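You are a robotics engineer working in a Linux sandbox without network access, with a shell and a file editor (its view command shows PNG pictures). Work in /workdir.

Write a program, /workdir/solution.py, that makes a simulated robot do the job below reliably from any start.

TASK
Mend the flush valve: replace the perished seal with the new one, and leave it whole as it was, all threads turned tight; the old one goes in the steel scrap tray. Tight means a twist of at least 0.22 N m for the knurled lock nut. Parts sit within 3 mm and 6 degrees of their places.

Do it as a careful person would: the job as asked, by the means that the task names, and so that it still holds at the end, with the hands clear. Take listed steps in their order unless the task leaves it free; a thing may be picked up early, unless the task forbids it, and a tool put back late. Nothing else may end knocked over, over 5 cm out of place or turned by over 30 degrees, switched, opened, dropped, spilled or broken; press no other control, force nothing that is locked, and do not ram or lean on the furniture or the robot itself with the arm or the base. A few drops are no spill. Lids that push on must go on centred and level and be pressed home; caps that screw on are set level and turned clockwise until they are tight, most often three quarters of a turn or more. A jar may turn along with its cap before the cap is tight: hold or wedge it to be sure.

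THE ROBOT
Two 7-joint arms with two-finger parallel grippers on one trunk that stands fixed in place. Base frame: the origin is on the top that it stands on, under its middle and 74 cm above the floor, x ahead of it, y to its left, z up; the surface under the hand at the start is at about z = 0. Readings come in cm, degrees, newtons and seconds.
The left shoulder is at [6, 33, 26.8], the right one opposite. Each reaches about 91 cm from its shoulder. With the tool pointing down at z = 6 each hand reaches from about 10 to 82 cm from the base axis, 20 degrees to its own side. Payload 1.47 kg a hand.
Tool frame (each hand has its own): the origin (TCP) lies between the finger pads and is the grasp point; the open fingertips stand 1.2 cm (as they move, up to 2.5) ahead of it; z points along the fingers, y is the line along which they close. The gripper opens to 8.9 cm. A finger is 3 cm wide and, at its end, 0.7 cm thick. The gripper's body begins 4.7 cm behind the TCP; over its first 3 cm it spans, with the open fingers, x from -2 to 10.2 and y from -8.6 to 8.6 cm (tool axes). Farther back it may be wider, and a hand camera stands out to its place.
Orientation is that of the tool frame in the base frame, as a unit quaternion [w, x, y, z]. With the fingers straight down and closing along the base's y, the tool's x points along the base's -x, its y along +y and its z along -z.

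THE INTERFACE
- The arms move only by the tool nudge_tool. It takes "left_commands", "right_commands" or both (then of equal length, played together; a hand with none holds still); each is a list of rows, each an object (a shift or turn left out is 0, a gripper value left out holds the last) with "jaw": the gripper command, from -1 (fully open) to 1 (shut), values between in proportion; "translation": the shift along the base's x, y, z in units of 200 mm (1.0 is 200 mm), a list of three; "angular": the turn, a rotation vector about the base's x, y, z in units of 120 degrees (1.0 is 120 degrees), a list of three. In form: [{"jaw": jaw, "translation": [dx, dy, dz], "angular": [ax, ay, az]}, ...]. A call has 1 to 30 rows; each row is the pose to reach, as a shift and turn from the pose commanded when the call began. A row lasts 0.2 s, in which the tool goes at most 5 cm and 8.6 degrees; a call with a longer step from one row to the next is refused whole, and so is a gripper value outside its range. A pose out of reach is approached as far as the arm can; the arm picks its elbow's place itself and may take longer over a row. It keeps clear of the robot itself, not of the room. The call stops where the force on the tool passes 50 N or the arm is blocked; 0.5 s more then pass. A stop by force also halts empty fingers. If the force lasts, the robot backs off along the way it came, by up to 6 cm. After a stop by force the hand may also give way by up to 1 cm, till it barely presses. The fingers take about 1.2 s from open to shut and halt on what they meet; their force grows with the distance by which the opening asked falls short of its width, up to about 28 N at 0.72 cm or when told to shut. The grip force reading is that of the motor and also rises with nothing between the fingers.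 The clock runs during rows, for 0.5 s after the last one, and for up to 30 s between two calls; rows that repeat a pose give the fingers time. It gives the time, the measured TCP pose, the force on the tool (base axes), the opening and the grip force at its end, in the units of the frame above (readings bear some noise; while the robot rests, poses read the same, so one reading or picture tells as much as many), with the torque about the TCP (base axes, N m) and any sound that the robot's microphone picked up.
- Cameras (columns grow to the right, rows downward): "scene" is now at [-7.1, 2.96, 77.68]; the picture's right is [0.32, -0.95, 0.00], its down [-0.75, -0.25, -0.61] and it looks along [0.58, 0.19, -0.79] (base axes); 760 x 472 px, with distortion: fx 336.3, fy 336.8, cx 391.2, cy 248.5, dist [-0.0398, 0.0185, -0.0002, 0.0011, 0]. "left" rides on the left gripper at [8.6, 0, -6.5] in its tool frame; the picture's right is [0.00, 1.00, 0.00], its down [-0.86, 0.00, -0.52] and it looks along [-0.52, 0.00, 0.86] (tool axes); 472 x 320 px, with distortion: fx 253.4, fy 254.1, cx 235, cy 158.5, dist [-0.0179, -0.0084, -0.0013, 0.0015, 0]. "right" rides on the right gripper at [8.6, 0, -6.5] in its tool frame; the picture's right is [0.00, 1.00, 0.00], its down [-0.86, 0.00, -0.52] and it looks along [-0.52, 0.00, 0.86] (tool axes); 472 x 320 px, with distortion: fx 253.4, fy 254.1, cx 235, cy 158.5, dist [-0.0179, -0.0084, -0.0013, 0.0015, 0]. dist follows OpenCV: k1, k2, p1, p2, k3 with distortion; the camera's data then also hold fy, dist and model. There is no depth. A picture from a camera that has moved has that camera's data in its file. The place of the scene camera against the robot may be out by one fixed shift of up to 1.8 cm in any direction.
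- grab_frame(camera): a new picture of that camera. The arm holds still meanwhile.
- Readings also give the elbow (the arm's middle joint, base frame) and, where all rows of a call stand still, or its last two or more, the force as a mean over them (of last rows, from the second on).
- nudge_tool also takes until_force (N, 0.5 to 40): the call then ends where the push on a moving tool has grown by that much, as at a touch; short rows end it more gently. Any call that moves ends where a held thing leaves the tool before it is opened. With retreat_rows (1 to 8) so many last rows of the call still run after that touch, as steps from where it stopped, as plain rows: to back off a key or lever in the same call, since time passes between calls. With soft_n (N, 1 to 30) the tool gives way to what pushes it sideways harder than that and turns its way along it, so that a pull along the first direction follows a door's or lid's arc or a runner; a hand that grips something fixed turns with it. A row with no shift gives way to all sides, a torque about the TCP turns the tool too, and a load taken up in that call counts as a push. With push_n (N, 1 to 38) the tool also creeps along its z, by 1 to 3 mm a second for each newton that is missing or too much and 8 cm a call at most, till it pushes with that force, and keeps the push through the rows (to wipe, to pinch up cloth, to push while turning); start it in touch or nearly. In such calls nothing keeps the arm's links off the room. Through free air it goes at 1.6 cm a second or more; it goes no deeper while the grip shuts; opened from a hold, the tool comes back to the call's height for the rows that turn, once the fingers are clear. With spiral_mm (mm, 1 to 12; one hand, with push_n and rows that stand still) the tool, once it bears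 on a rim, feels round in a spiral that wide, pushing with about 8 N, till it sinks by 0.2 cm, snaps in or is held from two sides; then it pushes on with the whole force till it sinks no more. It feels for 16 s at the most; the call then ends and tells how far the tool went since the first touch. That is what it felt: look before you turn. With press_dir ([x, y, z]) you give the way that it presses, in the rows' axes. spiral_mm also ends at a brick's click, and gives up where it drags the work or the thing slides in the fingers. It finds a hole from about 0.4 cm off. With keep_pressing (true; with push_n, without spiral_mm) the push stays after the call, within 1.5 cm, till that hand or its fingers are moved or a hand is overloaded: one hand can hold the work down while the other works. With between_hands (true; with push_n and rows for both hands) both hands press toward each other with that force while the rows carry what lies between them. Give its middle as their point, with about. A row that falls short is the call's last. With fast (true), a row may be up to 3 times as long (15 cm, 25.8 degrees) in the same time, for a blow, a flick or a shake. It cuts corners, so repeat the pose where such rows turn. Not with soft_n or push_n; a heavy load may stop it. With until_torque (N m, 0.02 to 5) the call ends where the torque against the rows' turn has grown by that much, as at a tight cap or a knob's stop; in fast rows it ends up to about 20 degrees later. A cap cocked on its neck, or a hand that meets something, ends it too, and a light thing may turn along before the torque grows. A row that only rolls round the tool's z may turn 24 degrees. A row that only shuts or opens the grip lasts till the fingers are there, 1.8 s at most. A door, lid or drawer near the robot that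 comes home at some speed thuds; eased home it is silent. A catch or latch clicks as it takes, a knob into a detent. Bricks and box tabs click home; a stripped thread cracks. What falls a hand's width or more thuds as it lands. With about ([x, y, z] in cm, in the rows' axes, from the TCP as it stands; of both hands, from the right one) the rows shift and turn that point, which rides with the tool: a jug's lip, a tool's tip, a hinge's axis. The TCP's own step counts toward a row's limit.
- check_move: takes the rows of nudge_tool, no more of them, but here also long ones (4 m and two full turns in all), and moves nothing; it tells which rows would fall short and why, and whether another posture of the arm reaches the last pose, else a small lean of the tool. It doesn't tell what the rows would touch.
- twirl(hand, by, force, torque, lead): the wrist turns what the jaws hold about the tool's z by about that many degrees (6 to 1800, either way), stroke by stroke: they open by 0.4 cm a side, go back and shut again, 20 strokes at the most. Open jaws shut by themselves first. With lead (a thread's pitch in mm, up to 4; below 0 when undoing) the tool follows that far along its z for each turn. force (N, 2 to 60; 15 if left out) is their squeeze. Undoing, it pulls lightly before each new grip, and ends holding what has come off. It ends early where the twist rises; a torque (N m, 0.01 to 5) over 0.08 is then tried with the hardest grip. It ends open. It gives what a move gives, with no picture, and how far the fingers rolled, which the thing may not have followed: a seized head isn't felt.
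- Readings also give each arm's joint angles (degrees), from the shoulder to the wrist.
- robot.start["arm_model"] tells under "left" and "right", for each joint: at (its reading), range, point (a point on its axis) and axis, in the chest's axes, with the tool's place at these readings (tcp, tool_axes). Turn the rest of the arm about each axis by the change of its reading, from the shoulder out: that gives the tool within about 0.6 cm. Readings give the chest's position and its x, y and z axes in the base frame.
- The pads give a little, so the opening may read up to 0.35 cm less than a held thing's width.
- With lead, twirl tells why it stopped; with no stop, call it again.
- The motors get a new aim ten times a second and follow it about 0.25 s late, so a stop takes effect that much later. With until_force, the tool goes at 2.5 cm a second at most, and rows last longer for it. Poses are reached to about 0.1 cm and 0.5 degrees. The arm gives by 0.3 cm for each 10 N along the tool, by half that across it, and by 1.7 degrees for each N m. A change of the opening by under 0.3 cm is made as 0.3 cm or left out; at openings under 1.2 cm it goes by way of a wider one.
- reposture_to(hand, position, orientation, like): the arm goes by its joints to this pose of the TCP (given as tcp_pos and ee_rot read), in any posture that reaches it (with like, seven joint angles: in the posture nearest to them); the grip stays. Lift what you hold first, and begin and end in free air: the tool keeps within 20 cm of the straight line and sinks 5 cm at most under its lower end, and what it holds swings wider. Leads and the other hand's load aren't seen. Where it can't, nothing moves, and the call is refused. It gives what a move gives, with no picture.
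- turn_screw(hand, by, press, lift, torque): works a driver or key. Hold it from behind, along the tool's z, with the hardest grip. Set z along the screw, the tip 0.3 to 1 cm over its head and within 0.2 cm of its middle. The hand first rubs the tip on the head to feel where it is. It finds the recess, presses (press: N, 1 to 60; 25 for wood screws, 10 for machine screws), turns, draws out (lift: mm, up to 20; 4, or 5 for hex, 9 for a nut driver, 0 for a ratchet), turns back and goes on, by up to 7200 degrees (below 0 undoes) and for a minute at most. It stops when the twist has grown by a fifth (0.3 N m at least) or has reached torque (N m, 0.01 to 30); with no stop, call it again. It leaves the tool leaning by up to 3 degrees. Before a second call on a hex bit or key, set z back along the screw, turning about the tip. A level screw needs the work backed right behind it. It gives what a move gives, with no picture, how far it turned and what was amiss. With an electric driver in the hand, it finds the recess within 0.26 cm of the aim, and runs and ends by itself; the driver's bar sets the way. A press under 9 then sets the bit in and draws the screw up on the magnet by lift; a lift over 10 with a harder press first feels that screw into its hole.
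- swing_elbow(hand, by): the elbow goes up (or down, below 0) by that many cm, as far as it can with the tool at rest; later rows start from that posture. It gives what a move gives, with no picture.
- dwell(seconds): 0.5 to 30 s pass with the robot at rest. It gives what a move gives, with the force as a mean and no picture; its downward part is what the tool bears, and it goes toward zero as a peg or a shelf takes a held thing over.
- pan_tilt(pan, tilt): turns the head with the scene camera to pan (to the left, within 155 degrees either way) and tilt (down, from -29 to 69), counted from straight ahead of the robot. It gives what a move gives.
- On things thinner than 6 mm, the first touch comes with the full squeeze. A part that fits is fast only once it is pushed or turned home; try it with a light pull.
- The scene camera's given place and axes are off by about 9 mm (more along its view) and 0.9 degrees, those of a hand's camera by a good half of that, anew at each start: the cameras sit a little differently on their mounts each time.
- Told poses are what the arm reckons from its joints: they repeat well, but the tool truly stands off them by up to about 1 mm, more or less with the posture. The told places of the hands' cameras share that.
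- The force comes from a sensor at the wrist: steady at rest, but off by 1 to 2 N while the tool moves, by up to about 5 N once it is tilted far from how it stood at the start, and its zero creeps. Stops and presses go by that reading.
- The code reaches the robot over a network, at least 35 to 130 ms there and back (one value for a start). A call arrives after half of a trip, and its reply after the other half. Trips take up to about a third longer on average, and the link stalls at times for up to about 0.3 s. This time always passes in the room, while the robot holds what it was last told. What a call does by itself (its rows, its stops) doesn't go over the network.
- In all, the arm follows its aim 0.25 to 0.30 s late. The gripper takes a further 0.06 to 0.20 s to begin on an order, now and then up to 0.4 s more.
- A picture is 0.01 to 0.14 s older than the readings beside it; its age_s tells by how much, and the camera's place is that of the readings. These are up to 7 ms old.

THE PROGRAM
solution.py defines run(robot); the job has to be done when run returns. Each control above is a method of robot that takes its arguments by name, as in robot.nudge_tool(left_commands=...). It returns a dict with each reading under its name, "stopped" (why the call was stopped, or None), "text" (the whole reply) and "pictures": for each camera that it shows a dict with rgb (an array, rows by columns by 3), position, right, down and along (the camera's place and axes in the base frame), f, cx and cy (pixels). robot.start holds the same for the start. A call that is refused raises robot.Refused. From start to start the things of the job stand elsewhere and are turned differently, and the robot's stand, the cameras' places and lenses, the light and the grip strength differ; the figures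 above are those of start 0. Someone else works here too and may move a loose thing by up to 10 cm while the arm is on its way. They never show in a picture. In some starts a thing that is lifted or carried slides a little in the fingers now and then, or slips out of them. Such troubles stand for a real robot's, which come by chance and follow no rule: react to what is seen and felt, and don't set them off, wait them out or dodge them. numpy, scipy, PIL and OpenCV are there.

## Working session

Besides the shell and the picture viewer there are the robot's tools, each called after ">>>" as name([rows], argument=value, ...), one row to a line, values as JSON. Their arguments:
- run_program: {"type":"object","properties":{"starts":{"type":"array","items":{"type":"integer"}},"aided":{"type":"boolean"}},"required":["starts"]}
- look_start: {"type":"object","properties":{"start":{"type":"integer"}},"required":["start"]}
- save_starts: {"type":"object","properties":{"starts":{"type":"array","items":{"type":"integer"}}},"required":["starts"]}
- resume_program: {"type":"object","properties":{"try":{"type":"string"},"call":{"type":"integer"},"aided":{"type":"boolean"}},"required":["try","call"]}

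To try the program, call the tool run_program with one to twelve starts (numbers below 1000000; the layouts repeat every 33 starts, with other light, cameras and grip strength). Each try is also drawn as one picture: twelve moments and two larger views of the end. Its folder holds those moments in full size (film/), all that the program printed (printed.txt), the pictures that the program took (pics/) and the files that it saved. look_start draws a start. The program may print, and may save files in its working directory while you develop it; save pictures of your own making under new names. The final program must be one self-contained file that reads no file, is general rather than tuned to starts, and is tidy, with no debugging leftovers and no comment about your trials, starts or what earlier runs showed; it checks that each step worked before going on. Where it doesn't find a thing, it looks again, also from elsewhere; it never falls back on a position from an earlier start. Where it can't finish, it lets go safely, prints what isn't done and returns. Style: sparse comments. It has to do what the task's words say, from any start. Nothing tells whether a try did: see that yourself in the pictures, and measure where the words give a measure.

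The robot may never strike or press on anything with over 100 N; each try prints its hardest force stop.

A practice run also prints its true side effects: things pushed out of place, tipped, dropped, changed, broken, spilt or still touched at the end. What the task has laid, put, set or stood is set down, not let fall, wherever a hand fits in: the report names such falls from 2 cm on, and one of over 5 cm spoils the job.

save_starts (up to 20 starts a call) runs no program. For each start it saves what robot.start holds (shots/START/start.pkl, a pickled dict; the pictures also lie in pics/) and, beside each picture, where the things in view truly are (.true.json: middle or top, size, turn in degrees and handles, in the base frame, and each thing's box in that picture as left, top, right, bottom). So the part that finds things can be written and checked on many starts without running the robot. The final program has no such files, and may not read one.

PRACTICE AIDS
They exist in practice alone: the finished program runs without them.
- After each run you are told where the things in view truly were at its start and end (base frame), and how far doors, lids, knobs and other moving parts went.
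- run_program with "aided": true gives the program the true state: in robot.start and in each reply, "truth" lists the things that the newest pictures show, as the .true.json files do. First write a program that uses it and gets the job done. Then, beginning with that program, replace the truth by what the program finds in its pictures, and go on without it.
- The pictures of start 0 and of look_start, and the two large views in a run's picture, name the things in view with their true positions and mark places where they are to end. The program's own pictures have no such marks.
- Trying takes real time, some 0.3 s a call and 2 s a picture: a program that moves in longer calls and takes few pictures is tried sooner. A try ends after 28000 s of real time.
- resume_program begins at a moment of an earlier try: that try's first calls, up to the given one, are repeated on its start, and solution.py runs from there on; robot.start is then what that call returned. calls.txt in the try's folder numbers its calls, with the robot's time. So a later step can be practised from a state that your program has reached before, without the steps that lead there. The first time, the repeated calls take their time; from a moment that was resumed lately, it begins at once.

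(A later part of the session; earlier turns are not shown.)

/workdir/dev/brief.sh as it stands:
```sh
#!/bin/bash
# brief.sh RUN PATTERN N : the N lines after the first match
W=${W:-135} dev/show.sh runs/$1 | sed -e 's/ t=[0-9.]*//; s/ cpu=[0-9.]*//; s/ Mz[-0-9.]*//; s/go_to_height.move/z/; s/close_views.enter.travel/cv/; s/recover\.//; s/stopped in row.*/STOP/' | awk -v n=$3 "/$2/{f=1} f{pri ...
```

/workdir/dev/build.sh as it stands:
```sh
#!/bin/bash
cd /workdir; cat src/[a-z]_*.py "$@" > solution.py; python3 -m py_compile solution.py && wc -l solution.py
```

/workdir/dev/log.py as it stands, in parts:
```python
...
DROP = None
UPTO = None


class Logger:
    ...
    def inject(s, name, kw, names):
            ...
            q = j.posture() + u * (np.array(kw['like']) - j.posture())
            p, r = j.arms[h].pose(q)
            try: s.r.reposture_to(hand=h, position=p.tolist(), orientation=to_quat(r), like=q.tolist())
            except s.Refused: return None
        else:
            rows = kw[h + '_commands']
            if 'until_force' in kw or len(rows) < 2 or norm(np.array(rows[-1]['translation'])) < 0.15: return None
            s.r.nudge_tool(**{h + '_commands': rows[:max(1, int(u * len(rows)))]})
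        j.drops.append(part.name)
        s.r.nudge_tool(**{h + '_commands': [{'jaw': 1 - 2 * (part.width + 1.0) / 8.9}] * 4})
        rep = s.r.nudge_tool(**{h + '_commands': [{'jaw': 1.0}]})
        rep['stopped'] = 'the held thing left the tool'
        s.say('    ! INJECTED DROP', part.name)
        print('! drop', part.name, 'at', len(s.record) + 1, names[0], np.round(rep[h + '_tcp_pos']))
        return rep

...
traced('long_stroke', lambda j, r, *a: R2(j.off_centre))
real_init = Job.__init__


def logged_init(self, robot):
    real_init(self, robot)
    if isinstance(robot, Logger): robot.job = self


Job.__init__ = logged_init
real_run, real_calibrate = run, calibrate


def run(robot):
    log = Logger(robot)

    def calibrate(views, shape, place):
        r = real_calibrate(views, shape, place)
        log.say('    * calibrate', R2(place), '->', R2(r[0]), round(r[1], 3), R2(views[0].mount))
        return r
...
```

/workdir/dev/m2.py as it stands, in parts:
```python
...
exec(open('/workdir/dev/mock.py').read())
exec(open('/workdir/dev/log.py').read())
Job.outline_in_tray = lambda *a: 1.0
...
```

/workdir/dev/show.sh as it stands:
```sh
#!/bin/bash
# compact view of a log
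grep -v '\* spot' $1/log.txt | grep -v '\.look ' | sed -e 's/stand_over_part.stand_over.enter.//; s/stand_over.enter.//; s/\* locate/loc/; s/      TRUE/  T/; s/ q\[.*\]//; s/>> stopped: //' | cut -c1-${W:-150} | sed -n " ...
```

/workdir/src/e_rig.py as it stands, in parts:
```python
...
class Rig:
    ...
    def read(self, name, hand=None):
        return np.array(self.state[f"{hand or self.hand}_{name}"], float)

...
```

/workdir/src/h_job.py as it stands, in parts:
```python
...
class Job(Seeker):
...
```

```bash
cd /workdir && W=170 dev/brief.sh 042_start53 "^238 " 105
```

```text
238 pick_up.sweep_out.grip R p[6.72 -3.96 22.19] az-150 F[-0.3 0.1 -0.3] w0.00
239 pick_up.sweep_out.travel R p[10.81 5.93 16.78] az-150 F[0.0 0.0 -0.3] w0.00
240 pick_up.sweep_out.lower.z R p[10.77 5.87 3.84] az-150 F[-0.1 -0.1 -0.3] w0.00
241 pick_up.sweep_out.lower.z R p[10.77 5.87 2.84] az-150 F[-0.2 0.0 0.2] w0.00 >> STOP
242 pick_up.sweep_out.lower.z R p[10.79 5.86 2.84] az-150 F[0.0 -0.2 0.2] w0.00 >> STOP
243 pick_up.sweep_out R p[10.78 5.88 2.93] az-150 F[-0.3 0.2 -0.5] w0.00
244 pick_up.sweep_out.move R p[10.76 -2.10 2.96] az-150 F[-0.4 0.2 -0.5] w0.00
  T hous[5.9, -8.9, 2.9]/-46.0/tilt90
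245 pick_up.sweep_out.move R p[10.79 -1.32 3.30] az-150 F[-0.2 -0.3 -0.2] w0.00
  T hous[5.6, -8.7, 2.9]/-45.0/tilt90
246 pick_up.sweep_out.z R p[10.73 -1.33 30.02] az-150 F[-0.2 0.1 -0.6] w0.00
    * sweep_out (True, 0.0)
247 grip R p[10.73 -1.32 30.00] az-150 F[-0.2 0.0 -0.4] w7.75
248 z R p[10.73 -1.32 30.00] az-150 F[-0.3 0.0 -0.4] w7.75
249 grip R p[10.73 -1.32 30.00] az-150 F[-0.2 0.1 -0.6] w8.84
250 hunt.scout.travel R p[13.46 4.26 38.01] az-135 F[-0.3 0.1 -0.3] w8.84
    * sightings [(0.56, [8.0, -6.0, 2.9, 66.2, -63.2]), (0.54, [5.4, -9.2, 2.9, -63.0, 55.9]), (0.47, [8.1, -5.9, 6.6, 0.0, 0.0])]
252 hunt.cv R p[8.02 -5.99 22.16] az-150 F[-0.5 0.2 -0.3] w8.84
254 hunt.cv R p[8.03 -5.97 22.26] az120 F[-0.1 0.0 0.0] w8.84
    * fit_part (0.92, [5.55, -8.7, 2.9, -62.76, 64.78], -2.3)
    * grasp_aslant (False, 0.0)
256 pick_up.sweep_out.grip R p[8.03 -5.97 22.23] az120 F[-0.3 0.1 -0.1] w0.00
257 pick_up.sweep_out.travel R p[4.07 -15.93 20.18] az152 F[-0.3 0.0 0.1] w0.00
258 pick_up.sweep_out.travel R p[-4.07 -11.73 16.79] az-180 F[-0.7 0.2 -0.2] w0.00
259 pick_up.sweep_out.lower.z R p[-4.02 -11.74 3.73] az-180 F[-0.5 0.0 -0.1] w0.00
260 pick_up.sweep_out.lower.z R p[-4.05 -11.72 2.78] az-180 F[-0.4 0.1 0.7] w0.00 >> STOP
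261 pick_up.sweep_out.lower.z R p[-4.05 -11.72 2.78] az-180 F[-0.5 0.1 0.3] w0.00 >> STOP
262 pick_up.sweep_out R p[-4.04 -11.73 2.89] az-180 F[-0.5 0.0 0.0] w0.00
263 pick_up.sweep_out.move R p[1.97 -11.76 2.89] az-180 F[-0.6 0.2 -0.1] w0.00
  T hous[9.7, -11.9, 2.9]/-41.0/tilt90
264 pick_up.sweep_out.move R p[1.31 -11.71 3.24] az-180 F[-0.6 0.5 -0.3] w0.00
  T hous[9.7, -12.0, 2.9]/-41.0/tilt90
265 pick_up.sweep_out.z R p[1.29 -11.72 30.01] az-180 F[-0.8 0.5 -0.2] w0.00
    * sweep_out (True, 0.0)
266 grip R p[1.34 -11.74 30.01] az180 F[-0.1 0.1 -0.2] w7.75
267 z R p[1.34 -11.74 30.01] az180 F[-0.3 0.1 -0.1] w7.75
268 grip R p[1.34 -11.74 30.01] az180 F[-0.2 0.1 -0.1] w8.84
269 hunt.scout.travel R p[12.25 -9.83 38.01] az180 F[-0.4 0.0 0.2] w8.84
    * sightings [(0.92, [9.6, -11.9, 2.9, -69.3, 60.7]), (0.74, [8.9, -12.7, 2.9, 65.9, -57.6]), (0.54, [13.2, -9.9, 6.6, 0.0, 0.0])]
271 hunt.cv R p[9.53 -11.99 22.21] az-180 F[0.0 0.0 -0.1] w8.84
273 hunt.cv R p[9.52 -12.01 22.18] az-90 F[-0.5 -0.1 -0.3] w8.84
    * fit_part (0.93, [9.66, -12.04, 2.9, -67.76, 60.66], -2.3)
275 pick_up.grasp_aslant.travel R p[11.82 -9.70 20.15] az-132 F[-0.3 0.0 -0.1] w8.84
276 pick_up.grasp_aslant.grip R p[11.81 -9.71 20.14] az-132 F[-0.2 0.1 -0.3] w8.36
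277 pick_up.grasp_aslant.z R p[11.71 -9.74 13.94] az-132 F[0.1 -0.1 -0.2] w8.36
278 pick_up.grasp_aslant.close_in.lower.z R p[11.79 -9.70 5.14] az-132 F[-0.6 0.3 -0.1] w8.36
279 pick_up.grasp_aslant.close_in.lower.z R p[11.79 -9.70 4.09] az-132 F[-0.3 -0.2 -0.7] w8.36
280 pick_up.grasp_aslant.close_in.shut_on.grip R p[11.79 -9.71 4.11] az-132 F[-0.4 -0.3 -0.4] w5.80
281 pick_up.grasp_aslant.lift.z R p[11.77 -9.81 20.10] az-132 F[-0.3 0.2 -0.8] w5.80
  T hous[9.7, -12.1, 18.9]/-41.0/tilt90
    * grasp_aslant (True, 0.0)
282 set_aside.travel R p[33.96 -18.95 42.33] az-134 F[-0.9 -0.2 -0.4] w5.80
  T hous[31.3, -19.6, 40.5]/75.0/tilt71
283 set_aside.travel R p[29.27 -51.84 68.15] az-134 F[-0.7 -0.4 -0.4] w5.80
  T hous[30.4, -52.5, 65.0]/18.0/tilt26
284 set_aside.travel R p[26.00 -65.16 27.70] az-150 F[-1.4 0.2 -0.2] w5.80
  T hous[27.1, -64.6, 24.6]/6.0/tilt1
285 set_aside.touch_down.z R p[25.95 -65.07 12.97] az-150 F[-0.9 0.4 0.3] w5.80
  T hous[27.1, -64.5, 9.8]/6.0/tilt1
286 set_aside.touch_down.lower.z R p[25.98 -65.10 9.83] az-150 F[-0.9 -0.2 0.6] w5.80 >> STOP
  T hous[27.1, -64.6, 6.7]/6.0/tilt1
    * touch_down (0.1, 'pitch', 180.94, 'hold', 9.73)
287 set_aside.let_go R p[25.97 -65.10 9.82] az-150 F[-1.0 0.0 0.5] w7.07
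  T hous[27.1, -64.6, 6.6]/4.0
288 set_aside.let_go.z R p[25.98 -65.14 18.68] az-150 F[-1.3 -0.1 0.7] w7.07
289 take.travel R p[27.41 -70.53 38.60] az-152 F[-1.1 0.2 0.2] w7.07
290 take.travel R p[27.08 -64.48 18.70] az-0 F[-0.7 0.0 -0.3] w7.07
    loc ('housing', np.True_, [27.02, -64.55])
292 take.move R p[27.06 -64.56 17.17] az-0 F[-0.5 -0.3 0.2] w7.75
293 take.move R p[27.07 -64.57 16.68] az-0 F[-0.4 -0.1 -0.3] w7.75
294 take.close_in.lower.z R p[26.97 -64.53 11.98] az-0 F[0.0 -0.3 -0.1] w7.75
295 take.close_in.lower.z R p[27.06 -64.59 11.00] az-0 F[-0.5 -0.3 -0.2] w7.75
296 take.close_in.shut_on.grip R p[27.06 -64.57 11.01] az-0 F[-0.6 -0.2 0.0] w5.76
297 take.lift.z R p[26.99 -64.57 28.94] az-0 F[-0.5 -0.2 -1.1] w5.76
  T hous[27.1, -64.6, 24.5]/4.0
298 refit.travel R p[23.31 -36.11 65.47] az76 F[-0.9 -0.1 -0.8] w5.76
  T hous[25.3, -37.2, 61.7]/78.0/tilt30
299 refit.travel R p[13.81 -26.56 29.23] az-105 F[-0.2 -0.1 -0.8] w5.68
  T hous[13.8, -26.6, 24.9]/-94.0
    loc ('valve', np.True_, [23.43, -29.26])
301 refit.thread_on.move R p[23.47 -29.09 29.42] az-105 F[-0.7 -0.4 -0.6] w5.68
  T hous[23.5, -29.1, 25.0]/-95.0
302 refit.thread_on.move R p[23.44 -29.09 28.91] az-105 F[-0.7 -0.2 -0.4] w5.68
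  T hous[23.4, -29.1, 24.5]/-95.0
303 refit.thread_on.<genexpr>.lower.z R p[23.43 -29.04 26.31] az-105 F[-0.4 0.1 -0.5] w5.68
  T hous[23.4, -29.1, 21.9]/-95.0
304 refit.thread_on.<genexpr>.lower.z R p[23.44 -29.01 15.82] az-105 F[-0.7 -0.3 -0.9] w5.68
  T hous[23.5, -29.1, 11.4]/-95.0
305 refit.thread_on.<genexpr>.lower.z R p[23.50 -29.03 12.20] az-105 F[-0.9 -0.5 0.7] w5.68 >> STOP
  T hous[23.5, -29.1, 7.8]/-95.0
    * thread_on rests
306 refit.let_go R p[23.50 -29.03 12.20] az-105 F[-0.6 -0.4 -0.3] w7.04
307 refit.let_go.z R p[23.44 -29.01 21.59] az-105 F[-0.9 0.2 -0.6] w7.04
308 refit.move R p[23.44 -29.16 21.55] az-105 F[-0.5 0.3 -0.5] w7.04
    loc ('valve', np.True_, [23.43, -29.1])
310 take.travel R p[24.01 -10.47 7.10] az-45 F[-0.5 -0.2 -0.1] w7.04
    loc ('lock nut', np.True_, [24.09, -10.53])
312 take.move R p[24.04 -10.47 5.61] az-45 F[-0.5 -0.3 -0.3] w5.32
313 take.move R p[24.06 -10.46 5.13] az-45 F[0.1 0.0 -0.3] w5.32
314 take.close_in.lower.z R p[24.03 -10.47 3.74] az-45 F[-0.6 0.1 -0.1] w5.32
315 take.close_in.lower.z R p[23.98 -10.52 2.74] az-45 F[-0.6 -0.3 0.1] w5.32
316 take.close_in.shut_on.grip R p[24.04 -10.47 2.73] az-45 F[-0.6 -0.5 0.5] w3.37
  T nut[24.1, -10.4, 0.8]/17.0
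317 take.lift.z R p[24.02 -10.55 20.61] az-45 F[-0.1 -0.4 -0.3] w3.37
  T nut[24.1, -10.5, 18.7]/17.0
```

View /workdir/runs/042_start53/film.png

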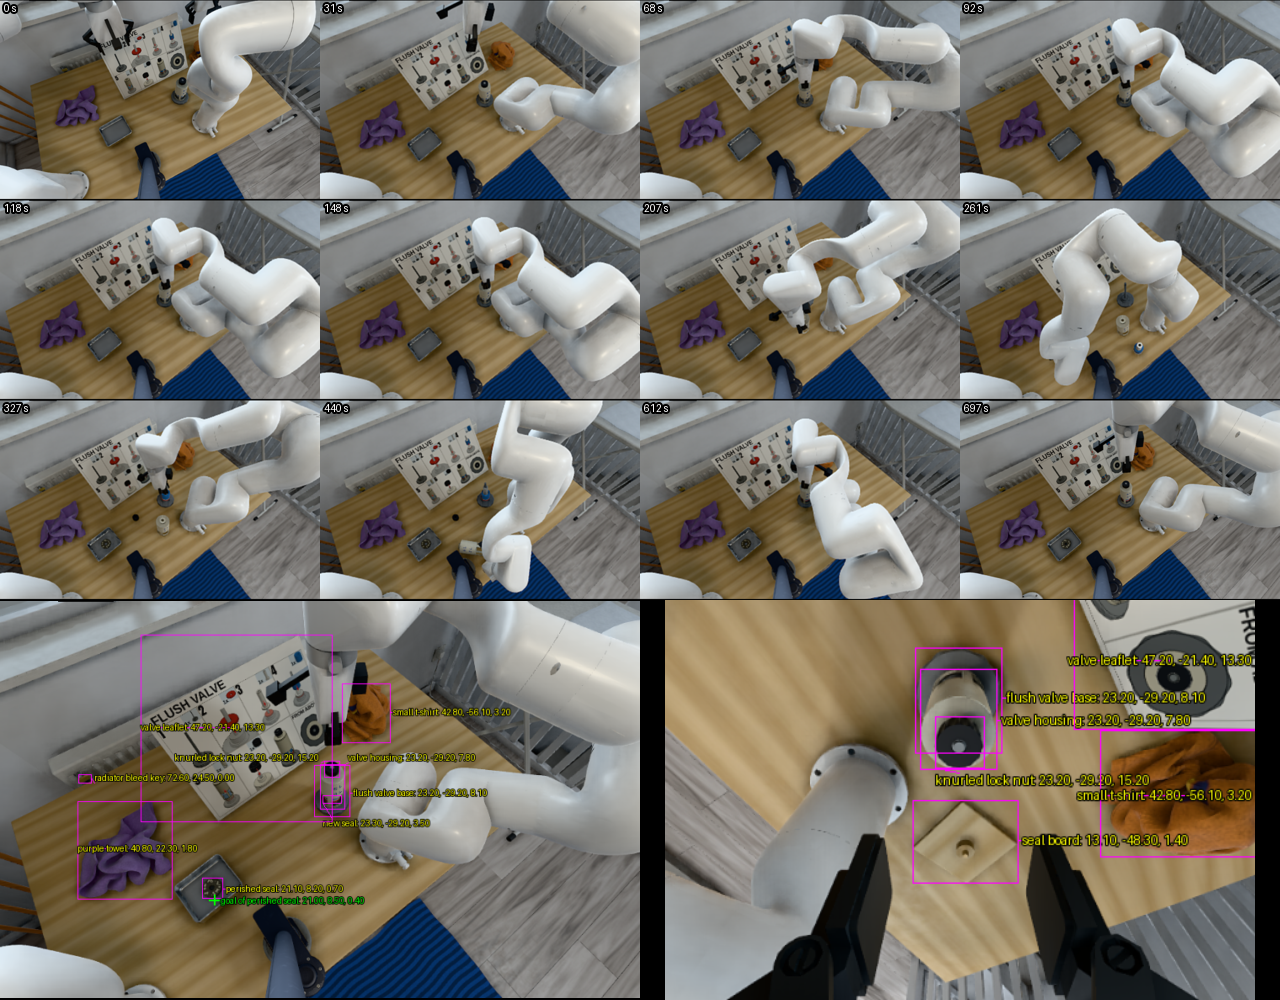

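```bash
cd /workdir && sed -i "s#^REPLAY = .*#REPLAY = None#; s#^DROP = .*#DROP = {'lock':0.45,'housing':0.4,'overflow':0.6,'new':0.6,'perished':0.4,'most':3,'seed':7}#" dev/log.py && python3 - <<'E'
s=open('/workdir/dev/log.py').read()
s=s.replace("UPTO = None\n","UPTO = None\nFORCE = True\n",1)
s=s.replace("        j.drops.append(part.name)\n","        j.drops.append(part.name)\n        if FORCE: part.cornered, j.forced = True, 0\n",1)
s=s.replace("real_init = Job.__init__\n",'''real_init = Job.__init__
if FORCE:
    real_grasp, real_sweep = Job.grasp_aslant, Job.sweep_out

    def call(j, part, poses, floor, slack):
        "first a sweep, then a snug grasp, then as usual"
        f = getattr(j, 'forced', 9)
        if slack: j.forced = 9
        return not (f < 2 and not slack) and real_grasp(j, part, poses, floor, slack)
    Job.grasp_aslant = call

    def call(j, part, pose, slack):
        f = getattr(j, 'forced', 9)
        if f == 1: return False
        j.forced = f + 1
        return real_sweep(j, part, pose, slack)
    Job.sweep_out = call
''',1)
open('/workdir/dev/log.py','w').write(s)
E
dev/build.sh dev/log.py
```

```text
2251 solution.py
```

>>> run_program(starts=[70,73,75,79,81,83,85,87], aided=true)

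```text
start 70: the program ran to its end; ended at 815 s after 514 calls; force stops 0; side effects: none; picture: runs/043_start70/film.png
truly, at the start (base frame, cm): flush valve base middle [8.0, -17.1, 8.1], turned -130.0 degrees; valve housing middle [8.0, -17.1, 7.8], turned -130.0 degrees; knurled lock nut middle [8.0, -17.1, 15.2], turned -130.0 degrees; scrap top [10.9, 10.9, 0.4], turned -90.0 degrees; valve leaflet middle [45.2, -19.1, 13.3], turned -81.0 degrees; small t-shirt middle [42.8, -56.1, 3.2], its own corners (two of the hem, then the upper outer ends) [[34.9, -56.5, 0.1], [42.1, -55.7, 0.1], [47.7, -65.9, 0.1], [37.3, -48.4, 0.1]], the middle of its top edge [51.2, -58.3, 0.5], 21% lying open; purple towel middle [40.8, 22.3, 1.8], its own corners [[38.6, 29.0, 0.3], [31.6, 14.3, 0.3], [52.6, 12.5, 0.3], [40.6, 27.7, 4.8]], 32% lying open
truly, at the end (base frame, cm): flush valve base middle [8.3, -17.6, 8.1], turned -124.0 degrees; new seal middle [8.3, -17.6, 3.5], turned -33.0 degrees; valve housing middle [8.3, -17.7, 7.8], turned -124.0 degrees; knurled lock nut middle [8.3, -17.6, 15.2], turned -71.0 degrees; perished seal middle [11.3, 11.1, 0.7], turned -177.0 degrees; scrap top [10.9, 10.9, 0.4], turned -90.0 degrees; purple towel middle [40.8, 22.3, 1.8], its own corners [[38.6, 29.0, 0.3], [31.6, 14.3, 0.3], [52.6, 12.5, 0.3], [40.6, 27.7, 4.8]], 32% lying open; steel scrap tray middle [10.9, 10.9, 1.4], turned -90.0 degrees; valve leaflet middle [45.2, -19.1, 13.3], turned -81.0 degrees; seal board middle [15.9, -48.2, 1.4], turned -123.0 degrees
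! drop overflow tube at 169 set_aside [  3. -17.  26.]
Trying again: the overflow tube slipped out of the fingers
Trying again: the overflow tube had to be pushed to where there is more room
! drop perished seal at 221 take [  9. -17.   7.]
Trying again: the perished seal slipped out of the fingers
! drop new seal at 300 refit [ 21. -43.  23.]
Trying again: the new seal slipped out of the fingers
Trying again: the new seal had to be pushed to where there is more room
The seal is replaced and the lock nut is tight.
calls 508 sim 815.1 real 2087

start 73: the program ran to its end; ended at 1231 s after 710 calls; force stops 0; side effects: fv housing on the floor; picture: runs/043_start73/film.png
truly, at the start (base frame, cm): flush valve base middle [3.0, -19.4, 8.1], turned -99.0 degrees; valve housing middle [3.0, -19.4, 7.8], turned -99.0 degrees; knurled lock nut middle [3.0, -19.4, 15.2], turned -99.0 degrees; scrap top [17.6, 6.4, 0.4], turned -76.0 degrees; small t-shirt middle [37.8, -61.1, 3.2], its own corners (two of the hem, then the upper outer ends) [[29.9, -61.5, 0.1], [37.1, -60.7, 0.1], [42.7, -70.9, 0.1], [32.3, -53.4, 0.1]], the middle of its top edge [46.2, -63.3, 0.5], 21% lying open; valve leaflet middle [39.7, -27.4, 13.3], turned -93.0 degrees; steel scrap tray middle [17.6, 6.4, 1.4], turned -76.0 degrees; purple towel middle [35.8, 17.2, 1.8], its own corners [[33.6, 24.0, 0.3], [26.6, 9.3, 0.3], [47.6, 7.5, 0.3], [35.6, 22.7, 4.8]], 32% lying open; seal board middle [9.2, -52.4, 1.4], turned -112.0 degrees
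truly, at the end (base frame, cm): 
! drop lock nut at 160 set_aside [  0. -17.  21.]
Trying again: the lock nut slipped out of the fingers
Trying again: the lock nut had to be pushed to where there is more room
! drop housing at 214 set_aside [ -3. -13.  28.]
Trying again: the housing slipped out of the fingers
Trying again: the valve can't be found
Trying again: the valve can't be found
Trying again: the valve can't be found
Trying again: the valve can't be found
Trying again: the valve can't be found
Trying again: the valve can't be found
Trying again: the valve can't be found
Trying again: the valve can't be found
Stopped: the valve can't be found
Not done: take off the housing; take off the overflow tube; lay the perished seal in the scrap tray; put on the new seal; put on the overflow tube; put on the housing; screw the lock nut on tight
calls 706 sim 1231.3 real 2689

start 75: the program ran to its end; ended at 684 s after 390 calls; force stops 0; side effects: none; picture: runs/043_start75/film.png
truly, at the start (base frame, cm): flush valve base middle [39.4, 12.9, 8.1], turned -164.0 degrees; new seal middle [27.0, 27.1, 2.3], turned 166.0 degrees; overflow tube middle [39.4, 12.9, 8.2], turned -164.0 degrees; valve float middle [39.4, 12.9, 6.0], turned -164.0 degrees; valve housing middle [39.4, 12.9, 7.8], turned -164.0 degrees; knurled lock nut middle [39.4, 12.9, 15.2], turned -164.0 degrees; perished seal middle [39.4, 12.9, 3.5], turned -164.0 degrees; scrap top [85.5, 27.5, 0.4], turned 170.0 degrees; valve leaflet middle [54.1, -18.3, 13.3], turned 173.0 degrees; seal board middle [27.0, 27.1, 1.4], turned 166.0 degrees
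truly, at the end (base frame, cm): flush valve base middle [39.0, 13.0, 8.1], turned -157.0 degrees; new seal middle [39.0, 12.9, 3.5], turned -84.0 degrees; overflow tube middle [38.9, 12.9, 8.2], turned -73.0 degrees; valve housing middle [38.9, 12.9, 7.8], turned 136.0 degrees; knurled lock nut middle [39.0, 13.0, 15.2], turned -127.0 degrees; perished seal middle [85.3, 27.6, 0.7], turned -90.0 degrees; valve leaflet middle [54.1, -18.3, 13.3], turned 173.0 degrees; seal board middle [27.0, 27.1, 1.4], turned 166.0 degrees; small t-shirt middle [13.9, -12.8, 3.2], its own corners (two of the hem, then the upper outer ends) [[13.5, -4.9, 0.1], [14.3, -12.1, 0.1], [4.1, -17.7, 0.1], [21.6, -7.3, 0.1]], the middle of its top edge [11.7, -21.2, 0.5], 21% lying open
! drop housing at 96 set_aside [56. 18. 25.]
Trying again: the housing slipped out of the fingers
Trying again: the housing had to be pushed to where there is more room
! drop overflow tube at 145 set_aside [35. 11. 27.]
Trying again: the overflow tube slipped out of the fingers
Trying again: the overflow tube had to be pushed to where there is more room
! drop new seal at 213 refit [36. 21. 20.]
Trying again: the new seal slipped out of the fingers
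Trying again: the new seal had to be pushed to where there is more room
The seal is replaced and the lock nut is tight.
calls 384 sim 683.9 real 1634

start 79: the program ran to its end; ended at 908 s after 605 calls; force stops 0; side effects: none; picture: runs/043_start79/film.png
truly, at the start (base frame, cm): flush valve base middle [22.9, -40.2, 8.1], turned -130.0 degrees; new seal middle [4.9, -50.1, 2.3], turned -114.0 degrees; overflow tube middle [22.9, -40.2, 8.2], turned -130.0 degrees; valve float middle [22.9, -40.2, 6.0], turned -130.0 degrees; valve housing middle [22.9, -40.2, 7.8], turned -130.0 degrees; knurled lock nut middle [22.9, -40.2, 15.2], turned -130.0 degrees; perished seal middle [22.9, -40.2, 3.5], turned -130.0 degrees; scrap top [13.4, 9.5, 0.4], turned -76.0 degrees; valve leaflet middle [42.9, -24.1, 13.3], turned -96.0 degrees; seal board middle [4.9, -50.1, 1.4], turned -114.0 degrees; purple towel middle [35.8, 17.3, 1.8], its own corners [[33.6, 24.0, 0.3], [26.6, 9.3, 0.3], [47.6, 7.5, 0.3], [35.6, 22.7, 4.8]], 32% lying open; small t-shirt middle [37.8, -61.1, 3.2], its own corners (two of the hem, then the upper outer ends) [[29.9, -61.5, 0.1], [37.1, -60.7, 0.1], [42.7, -70.9, 0.1], [32.3, -53.4, 0.1]], the middle of its top edge [46.2, -63.3, 0.5], 21% lying open
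truly, at the end (base frame, cm): flush valve base middle [22.7, -40.5, 8.1], turned -130.0 degrees; overflow tube middle [22.7, -40.6, 8.2], turned -130.0 degrees; valve float middle [22.7, -40.6, 6.0], turned -130.0 degrees; valve housing middle [22.7, -40.5, 7.8], turned -125.0 degrees; knurled lock nut middle [22.7, -40.5, 15.2], turned 9.0 degrees; perished seal middle [13.6, 9.1, 0.7], turned 103.0 degrees; scrap top [13.4, 9.5, 0.4], turned -76.0 degrees; valve leaflet middle [42.9, -24.1, 13.3], turned -96.0 degrees; seal board middle [4.9, -46.4, 1.4], turned -112.0 degrees; small t-shirt middle [37.8, -61.1, 3.2], its own corners (two of the hem, then the upper outer ends) [[29.9, -61.5, 0.1], [37.1, -60.7, 0.1], [42.7, -70.9, 0.1], [32.3, -53.4, 0.1]], the middle of its top edge [46.2, -63.3, 0.5], 21% lying open; radiator bleed key middle [67.6, 19.5, 0.0], turned to -0.0 degrees (shut 0.0, open 90.0); purple towel middle [35.8, 17.3, 1.8], its own corners [[33.6, 24.0, 0.3], [26.6, 9.3, 0.3], [47.6, 7.5, 0.3], [35.6, 22.7, 4.8]], 32% lying open
truly, parts that move: radiator bleed key turns from 0 (shut) to 90 (open) degrees: -0 at the start, -0 to -0 on the way, -0 at the end
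! drop lock nut at 143 set_aside [ 18. -62.  21.]
Trying again: the lock nut slipped out of the fingers
Trying again: the lock nut had to be pushed to where there is more room
Trying again: the lock nut slipped out of the fingers
Trying again: the lock nut slipped out of the fingers
! drop perished seal at 257 discard [ 23. -37.  19.]
Trying again: the perished seal slipped out of the fingers
! drop new seal at 311 refit [  8. -51.  20.]
Trying again: the new seal slipped out of the fingers
Trying again: the new seal had to be pushed to where there is more room
Trying again: the new seal can't be gripped
Trying again: the new seal can't be gripped
The seal is replaced and the lock nut is tight.
calls 599 sim 908.4 real 2280

start 81: the program ran to its end; ended at 884 s after 539 calls; force stops 0; side effects: none; picture: runs/043_start81/film.png
truly, at the start (base frame, cm): flush valve base middle [21.1, -23.6, 8.1], turned -127.0 degrees; valve housing middle [21.1, -23.6, 7.8], turned -127.0 degrees; knurled lock nut middle [21.1, -23.6, 15.2], turned -127.0 degrees; perished seal middle [21.1, -23.6, 3.5], turned -127.0 degrees; scrap top [13.4, 10.4, 0.4], turned -68.0 degrees; small t-shirt middle [42.8, -56.1, 3.2], its own corners (two of the hem, then the upper outer ends) [[34.9, -56.5, 0.1], [42.1, -55.7, 0.1], [47.7, -65.9, 0.1], [37.3, -48.4, 0.1]], the middle of its top edge [51.2, -58.3, 0.5], 21% lying open; valve leaflet middle [46.1, -18.3, 13.3], turned -83.0 degrees; seal board middle [13.8, -51.9, 1.4], turned -119.0 degrees; purple towel middle [40.8, 22.3, 1.8], its own corners [[38.6, 29.0, 0.3], [31.6, 14.3, 0.3], [52.6, 12.5, 0.3], [40.6, 27.7, 4.8]], 32% lying open
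truly, at the end (base frame, cm): flush valve base middle [21.5, -23.9, 8.1], turned -125.0 degrees; new seal middle [21.5, -23.9, 3.5], turned 58.0 degrees; overflow tube middle [21.5, -23.9, 8.2], turned -179.0 degrees; valve float middle [21.4, -24.0, 6.0], turned -179.0 degrees; valve housing middle [21.5, -23.9, 7.8], turned 161.0 degrees; knurled lock nut middle [21.5, -23.9, 15.2], turned -94.0 degrees; perished seal middle [13.6, 10.4, 0.7], turned 60.0 degrees; scrap top [13.4, 10.5, 0.4], turned -68.0 degrees; valve leaflet middle [46.1, -18.3, 13.3], turned -83.0 degrees; purple towel middle [40.8, 22.3, 1.8], its own corners [[38.6, 29.0, 0.3], [31.6, 14.3, 0.3], [52.6, 12.5, 0.3], [40.6, 27.7, 4.8]], 32% lying open; seal board middle [13.8, -51.9, 1.4], turned -119.0 degrees
! drop overflow tube at 157 set_aside [ 26. -34.  26.]
Trying again: the overflow tube slipped out of the fingers
! drop perished seal at 189 discard [ 19. -17.  18.]
Trying again: the perished seal slipped out of the fingers
Trying again: the perished seal had to be pushed to where there is more room
! drop new seal at 261 take [ 14. -52.  10.]
Trying again: the new seal slipped out of the fingers
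Trying again: the overflow tube slipped out of the fingers
Trying again: the housing slipped out of the fingers
Trying again: the housing isn't where it was left
The seal is replaced and the lock nut is tight.
calls 533 sim 884.3 real 2164

start 83: the program ran to its end; ended at 655 s after 394 calls; force stops 0; side effects: none; picture: runs/043_start83/film.png
truly, at the start (base frame, cm): flush valve base middle [3.6, -11.0, 8.1], turned 178.0 degrees; new seal middle [7.2, -50.4, 2.3], turned -62.0 degrees; valve housing middle [3.6, -11.0, 7.8], turned 178.0 degrees; knurled lock nut middle [3.6, -11.0, 15.2], turned 178.0 degrees; scrap top [1.3, 14.8, 0.4], turned -99.0 degrees; valve leaflet middle [44.7, -13.6, 13.3], turned -75.0 degrees; small t-shirt middle [42.8, -56.1, 3.2], its own corners (two of the hem, then the upper outer ends) [[34.9, -56.5, 0.1], [42.1, -55.7, 0.1], [47.7, -65.9, 0.1], [37.3, -48.4, 0.1]], the middle of its top edge [51.2, -58.3, 0.5], 21% lying open; purple towel middle [40.8, 22.2, 1.8], its own corners [[38.6, 29.0, 0.3], [31.6, 14.3, 0.3], [52.6, 12.5, 0.3], [40.6, 27.7, 4.8]], 32% lying open
truly, at the end (base frame, cm): flush valve base middle [4.4, -11.4, 8.1], turned 178.0 degrees; overflow tube middle [4.5, -11.4, 8.2], turned -63.0 degrees; valve housing middle [4.5, -11.4, 7.8], turned 175.0 degrees; knurled lock nut middle [4.4, -11.4, 15.2], turned 159.0 degrees; perished seal middle [1.2, 14.9, 0.7], turned 172.0 degrees; scrap top [1.3, 14.8, 0.4], turned -99.0 degrees; steel scrap tray middle [1.3, 14.8, 1.4], turned -99.0 degrees; purple towel middle [40.8, 22.2, 1.8], its own corners [[38.6, 29.0, 0.3], [31.6, 14.3, 0.3], [52.6, 12.5, 0.3], [40.6, 27.7, 4.8]], 32% lying open
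! drop housing at 139 take [  4. -11.  15.]
Trying again: the housing doesn't come up
! drop overflow tube at 175 set_aside [  7. -11.  27.]
Trying again: the overflow tube slipped out of the fingers
Trying again: the overflow tube had to be pushed to where there is more room
The seal is replaced and the lock nut is tight.
calls 390 sim 654.5 real 1627

start 85: the program ran to its end; ended at 943 s after 550 calls; force stops 0; side effects: none; picture: runs/043_start85/film.png
truly, at the start (base frame, cm): flush valve base middle [16.7, -21.9, 8.1], turned -47.0 degrees; valve housing middle [16.7, -21.9, 7.8], turned -47.0 degrees; knurled lock nut middle [16.7, -21.9, 15.2], turned -47.0 degrees; perished seal middle [16.7, -21.9, 3.5], turned -47.0 degrees; scrap top [7.8, 14.4, 0.4], turned -119.0 degrees; valve leaflet middle [46.0, -22.0, 13.3], turned -87.0 degrees; small t-shirt middle [42.8, -56.1, 3.2], its own corners (two of the hem, then the upper outer ends) [[34.9, -56.5, 0.1], [42.1, -55.7, 0.1], [47.7, -65.9, 0.1], [37.3, -48.4, 0.1]], the middle of its top edge [51.2, -58.3, 0.5], 21% lying open; purple towel middle [40.8, 22.2, 1.8], its own corners [[38.6, 29.0, 0.3], [31.6, 14.3, 0.3], [52.6, 12.5, 0.3], [40.6, 27.7, 4.8]], 32% lying open
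truly, at the end (base frame, cm): flush valve base middle [16.3, -22.4, 8.1], turned -47.0 degrees; overflow tube middle [16.3, -22.3, 8.2], turned -50.0 degrees; valve float middle [16.2, -22.3, 6.0], turned -50.0 degrees; valve housing middle [16.3, -22.3, 7.8], turned -46.0 degrees; knurled lock nut middle [16.3, -22.4, 15.2], turned -117.0 degrees; perished seal middle [7.8, 14.4, 0.7], turned 107.0 degrees; scrap top [7.8, 14.5, 0.4], turned -119.0 degrees; valve leaflet middle [46.0, -22.0, 13.3], turned -87.0 degrees; seal board middle [8.3, -47.5, 1.4], turned -127.0 degrees; purple towel middle [40.8, 22.2, 1.8], its own corners [[38.6, 29.0, 0.3], [31.6, 14.3, 0.3], [52.6, 12.5, 0.3], [40.6, 27.7, 4.8]], 32% lying open
! drop lock nut at 138 set_aside [ 20. -14.  23.]
Trying again: the lock nut slipped out of the fingers
Trying again: the lock nut had to be pushed to where there is more room
! drop overflow tube at 204 set_aside [ 26. -39.  26.]
Trying again: the overflow tube slipped out of the fingers
Trying again: the overflow tube had to be pushed to where there is more room
! drop perished seal at 256 discard [13.  1. 17.]
Trying again: the perished seal slipped out of the fingers
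Trying again: the perished seal had to be pushed to where there is more room
Trying again: the thread doesn't take the lock nut this way up
The seal is replaced and the lock nut is tight.
calls 544 sim 942.8 real 2420

start 87: the program ran to its end; ended at 783 s after 582 calls; force stops 0; side effects: none; picture: runs/043_start87/film.png
truly, at the start (base frame, cm): flush valve base middle [22.2, -34.4, 8.1], turned -101.0 degrees; new seal middle [6.7, -45.8, 2.3], turned -85.0 degrees; overflow tube middle [22.2, -34.4, 8.2], turned -101.0 degrees; valve float middle [22.2, -34.4, 6.0], turned -101.0 degrees; valve housing middle [22.2, -34.4, 7.8], turned -101.0 degrees; knurled lock nut middle [22.2, -34.4, 15.2], turned -101.0 degrees; perished seal middle [22.2, -34.4, 3.5], turned -101.0 degrees; scrap top [4.6, 14.5, 0.4], turned -86.0 degrees; valve leaflet middle [44.4, -18.3, 13.3], turned -84.0 degrees; purple towel middle [40.8, 22.3, 1.8], its own corners [[38.6, 29.0, 0.3], [31.6, 14.3, 0.3], [52.6, 12.5, 0.3], [40.6, 27.7, 4.8]], 32% lying open; seal board middle [6.7, -45.8, 1.4], turned -85.0 degrees
truly, at the end (base frame, cm): flush valve base middle [22.2, -34.5, 8.1], turned -98.0 degrees; overflow tube middle [22.5, -7.5, 4.5], turned 98.0 degrees; valve float middle [22.5, -7.5, 2.3], turned 98.0 degrees; valve housing middle [15.1, -19.5, 6.6], turned -23.0 degrees; knurled lock nut middle [22.5, -57.0, 0.8], turned 15.0 degrees; perished seal middle [4.9, 14.4, 0.7], turned -40.0 degrees; scrap top [4.6, 14.5, 0.4], turned -86.0 degrees; purple towel middle [40.8, 22.3, 1.8], its own corners [[38.6, 29.0, 0.3], [31.6, 14.3, 0.3], [52.6, 12.5, 0.3], [40.6, 27.7, 4.8]], 32% lying open; valve leaflet middle [44.4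, -18.3, 13.3], turned -84.0 degrees
! drop lock nut at 137 set_aside [ 24. -45.  22.]
Trying again: the lock nut slipped out of the fingers
Trying again: the lock nut had to be pushed to where there is more room
! drop perished seal at 216 discard [ 24. -33.  20.]
Trying again: the perished seal slipped out of the fingers
Trying again: the perished seal had to be pushed to where there is more room
! drop new seal at 294 refit [ 19. -40.  21.]
Trying again: the new seal slipped out of the fingers
Trying again: the valve can't be found
Trying again: the valve can't be found
Trying again: the valve can't be found
Trying again: the valve can't be found
Trying again: the valve can't be found
Trying again: the valve can't be found
Trying again: the valve can't be found
Trying again: the valve can't be found
Stopped: the valve can't be found
Not done: put on the new seal; put on the overflow tube; put on the housing; screw the lock nut on tight
calls 576 sim 783.3 real 1818
```

```bash
cd /workdir && W=190 dev/brief.sh 043_start87 "^292 " 62
```

```text
292 take.close_in.shut_on.grip R p[6.89 -46.56 3.66] az105 F[0.3 0.2 0.0] w4.61
  T new[6.7, -45.8, 2.3]/-85.0/tilt1
293 take.lift.z R p[6.88 -46.52 19.57] az105 F[0.5 0.1 -0.6] w4.61
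  T new[6.7, -45.8, 18.2]/-85.0/tilt1
    ! INJECTED DROP new seal
294 refit.travel R p[19.30 -39.76 21.11] az96 F[0.5 0.3 -0.1] w0.00
  T new[72.7, -40.4, 0.8]/170.0/tilt95
295 grip R p[19.30 -39.76 21.10] az96 F[0.4 0.3 0.0] w5.95
296 z R p[19.29 -39.73 30.00] az96 F[0.4 0.3 -0.1] w5.95
297 grip R p[19.30 -39.74 30.00] az96 F[0.4 0.3 -0.1] w8.83
298 hunt.scout.travel R p[23.00 -49.96 37.98] az90 F[0.8 0.4 0.3] w8.83
    * sightings []
300 hunt.scout.travel R p[12.12 -56.16 37.96] az45 F[0.5 0.4 0.1] w8.83
    * sightings []
302 hunt.scout.travel R p[-0.27 -56.11 38.01] az-0 F[0.0 0.4 0.0] w8.83
    * sightings []
304 hunt.scout.travel R p[28.65 -39.04 37.47] az158 F[0.3 0.2 0.1] w8.83
305 hunt.scout.travel R p[12.17 -9.78 38.05] az-45 F[0.5 0.3 0.0] w8.83
    * sightings []
307 hunt.scout.travel R p[-0.28 -9.78 37.96] az0 F[0.1 0.6 0.2] w8.83
    * sightings []
309 hunt.scout.travel R p[26.78 -20.93 37.94] az-45 F[0.2 0.3 0.0] w8.83
310 hunt.scout.travel R p[22.93 -49.95 37.97] az-90 F[0.4 0.3 -0.2] w8.83
    * sightings []
312 hunt.scout.travel R p[12.18 -56.15 37.94] az180 F[0.1 0.5 0.0] w8.83
    * sightings []
314 hunt.scout.travel R p[23.00 -49.89 37.98] az-135 F[0.2 0.3 -0.1] w8.83
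    * sightings []
316 take.travel R p[22.22 -34.55 21.55] az90 F[0.2 0.5 0.2] w8.83
    loc ('valve', False, [22.23, -34.57])
318 take.stand_over_part.stand_over.search.scout.travel R p[29.22 -39.22 38.02] az135 F[0.2 0.5 0.0] w8.83
    loc ('valve', False, [22.23, -34.57])
320 take.stand_over_part.stand_over.search.scout.travel R p[29.14 -26.72 37.95] az180 F[-0.2 0.5 -0.4] w8.83
    loc ('valve', False, [22.23, -34.57])
322 take.stand_over_part.stand_over.search.scout.travel R p[22.86 -49.97 37.98] az90 F[0.2 0.5 0.2] w8.83
    loc ('valve', False, [22.23, -34.57])
324 take.stand_over_part.stand_over.search.scout.travel R p[12.17 -56.15 38.01] az45 F[0.2 0.4 0.0] w8.83
    loc ('valve', False, [22.23, -34.57])
326 take.stand_over_part.stand_over.search.scout.travel R p[-0.25 -56.09 37.94] az0 F[0.6 0.4 -0.3] w8.83
    loc ('valve', False, [22.23, -34.57])
328 take.stand_over_part.stand_over.search.scout.travel R p[28.62 -38.96 37.49] az158 F[0.0 0.4 0.0] w8.83
329 take.stand_over_part.stand_over.search.scout.travel R p[12.20 -9.77 37.99] az-45 F[0.4 0.3 0.0] w8.83
    loc ('valve', False, [22.23, -34.57])
331 z R p[12.20 -9.77 37.99] az-45 F[0.4 0.2 -0.3] w8.83
332 grip R p[12.20 -9.77 37.99] az-45 F[0.5 0.4 -0.3] w8.83
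333 hunt.scout.travel R p[29.18 -26.78 37.98] az-45 F[0.3 0.6 -0.2] w8.83
    * sightings []
335 hunt.scout.travel R p[29.16 -39.18 37.91] az-135 F[0.2 0.3 0.0] w8.83
    * sightings []
337 hunt.scout.travel R p[12.20 -9.76 37.98] az-45 F[0.3 0.4 -0.2] w8.83
    * sightings []
339 hunt.scout.travel R p[29.51 -32.99 37.49] az180 F[0.3 0.6 0.0] w8.83
340 hunt.scout.travel R p[12.19 -56.15 37.99] az45 F[0.3 0.5 0.2] w8.83
    * sightings []
342 hunt.scout.travel R p[-0.19 -56.18 38.06] az0 F[0.3 0.6 0.0] w8.83
    * sightings []
344 hunt.scout.travel R p[29.21 -39.15 38.04] az67 F[0.2 0.4 0.0] w8.83
345 hunt.scout.travel R p[12.26 -9.83 38.01] az135 F[0.1 0.3 0.2] w8.83
    * sightings []
347 hunt.scout.travel R p[29.18 -39.28 38.01] az90 F[0.2 0.4 0.1] w8.83
    * sightings []
349 hunt.scout.travel R p[23.00 -50.02 38.00] az45 F[0.3 0.3 0.0] w8.83
```

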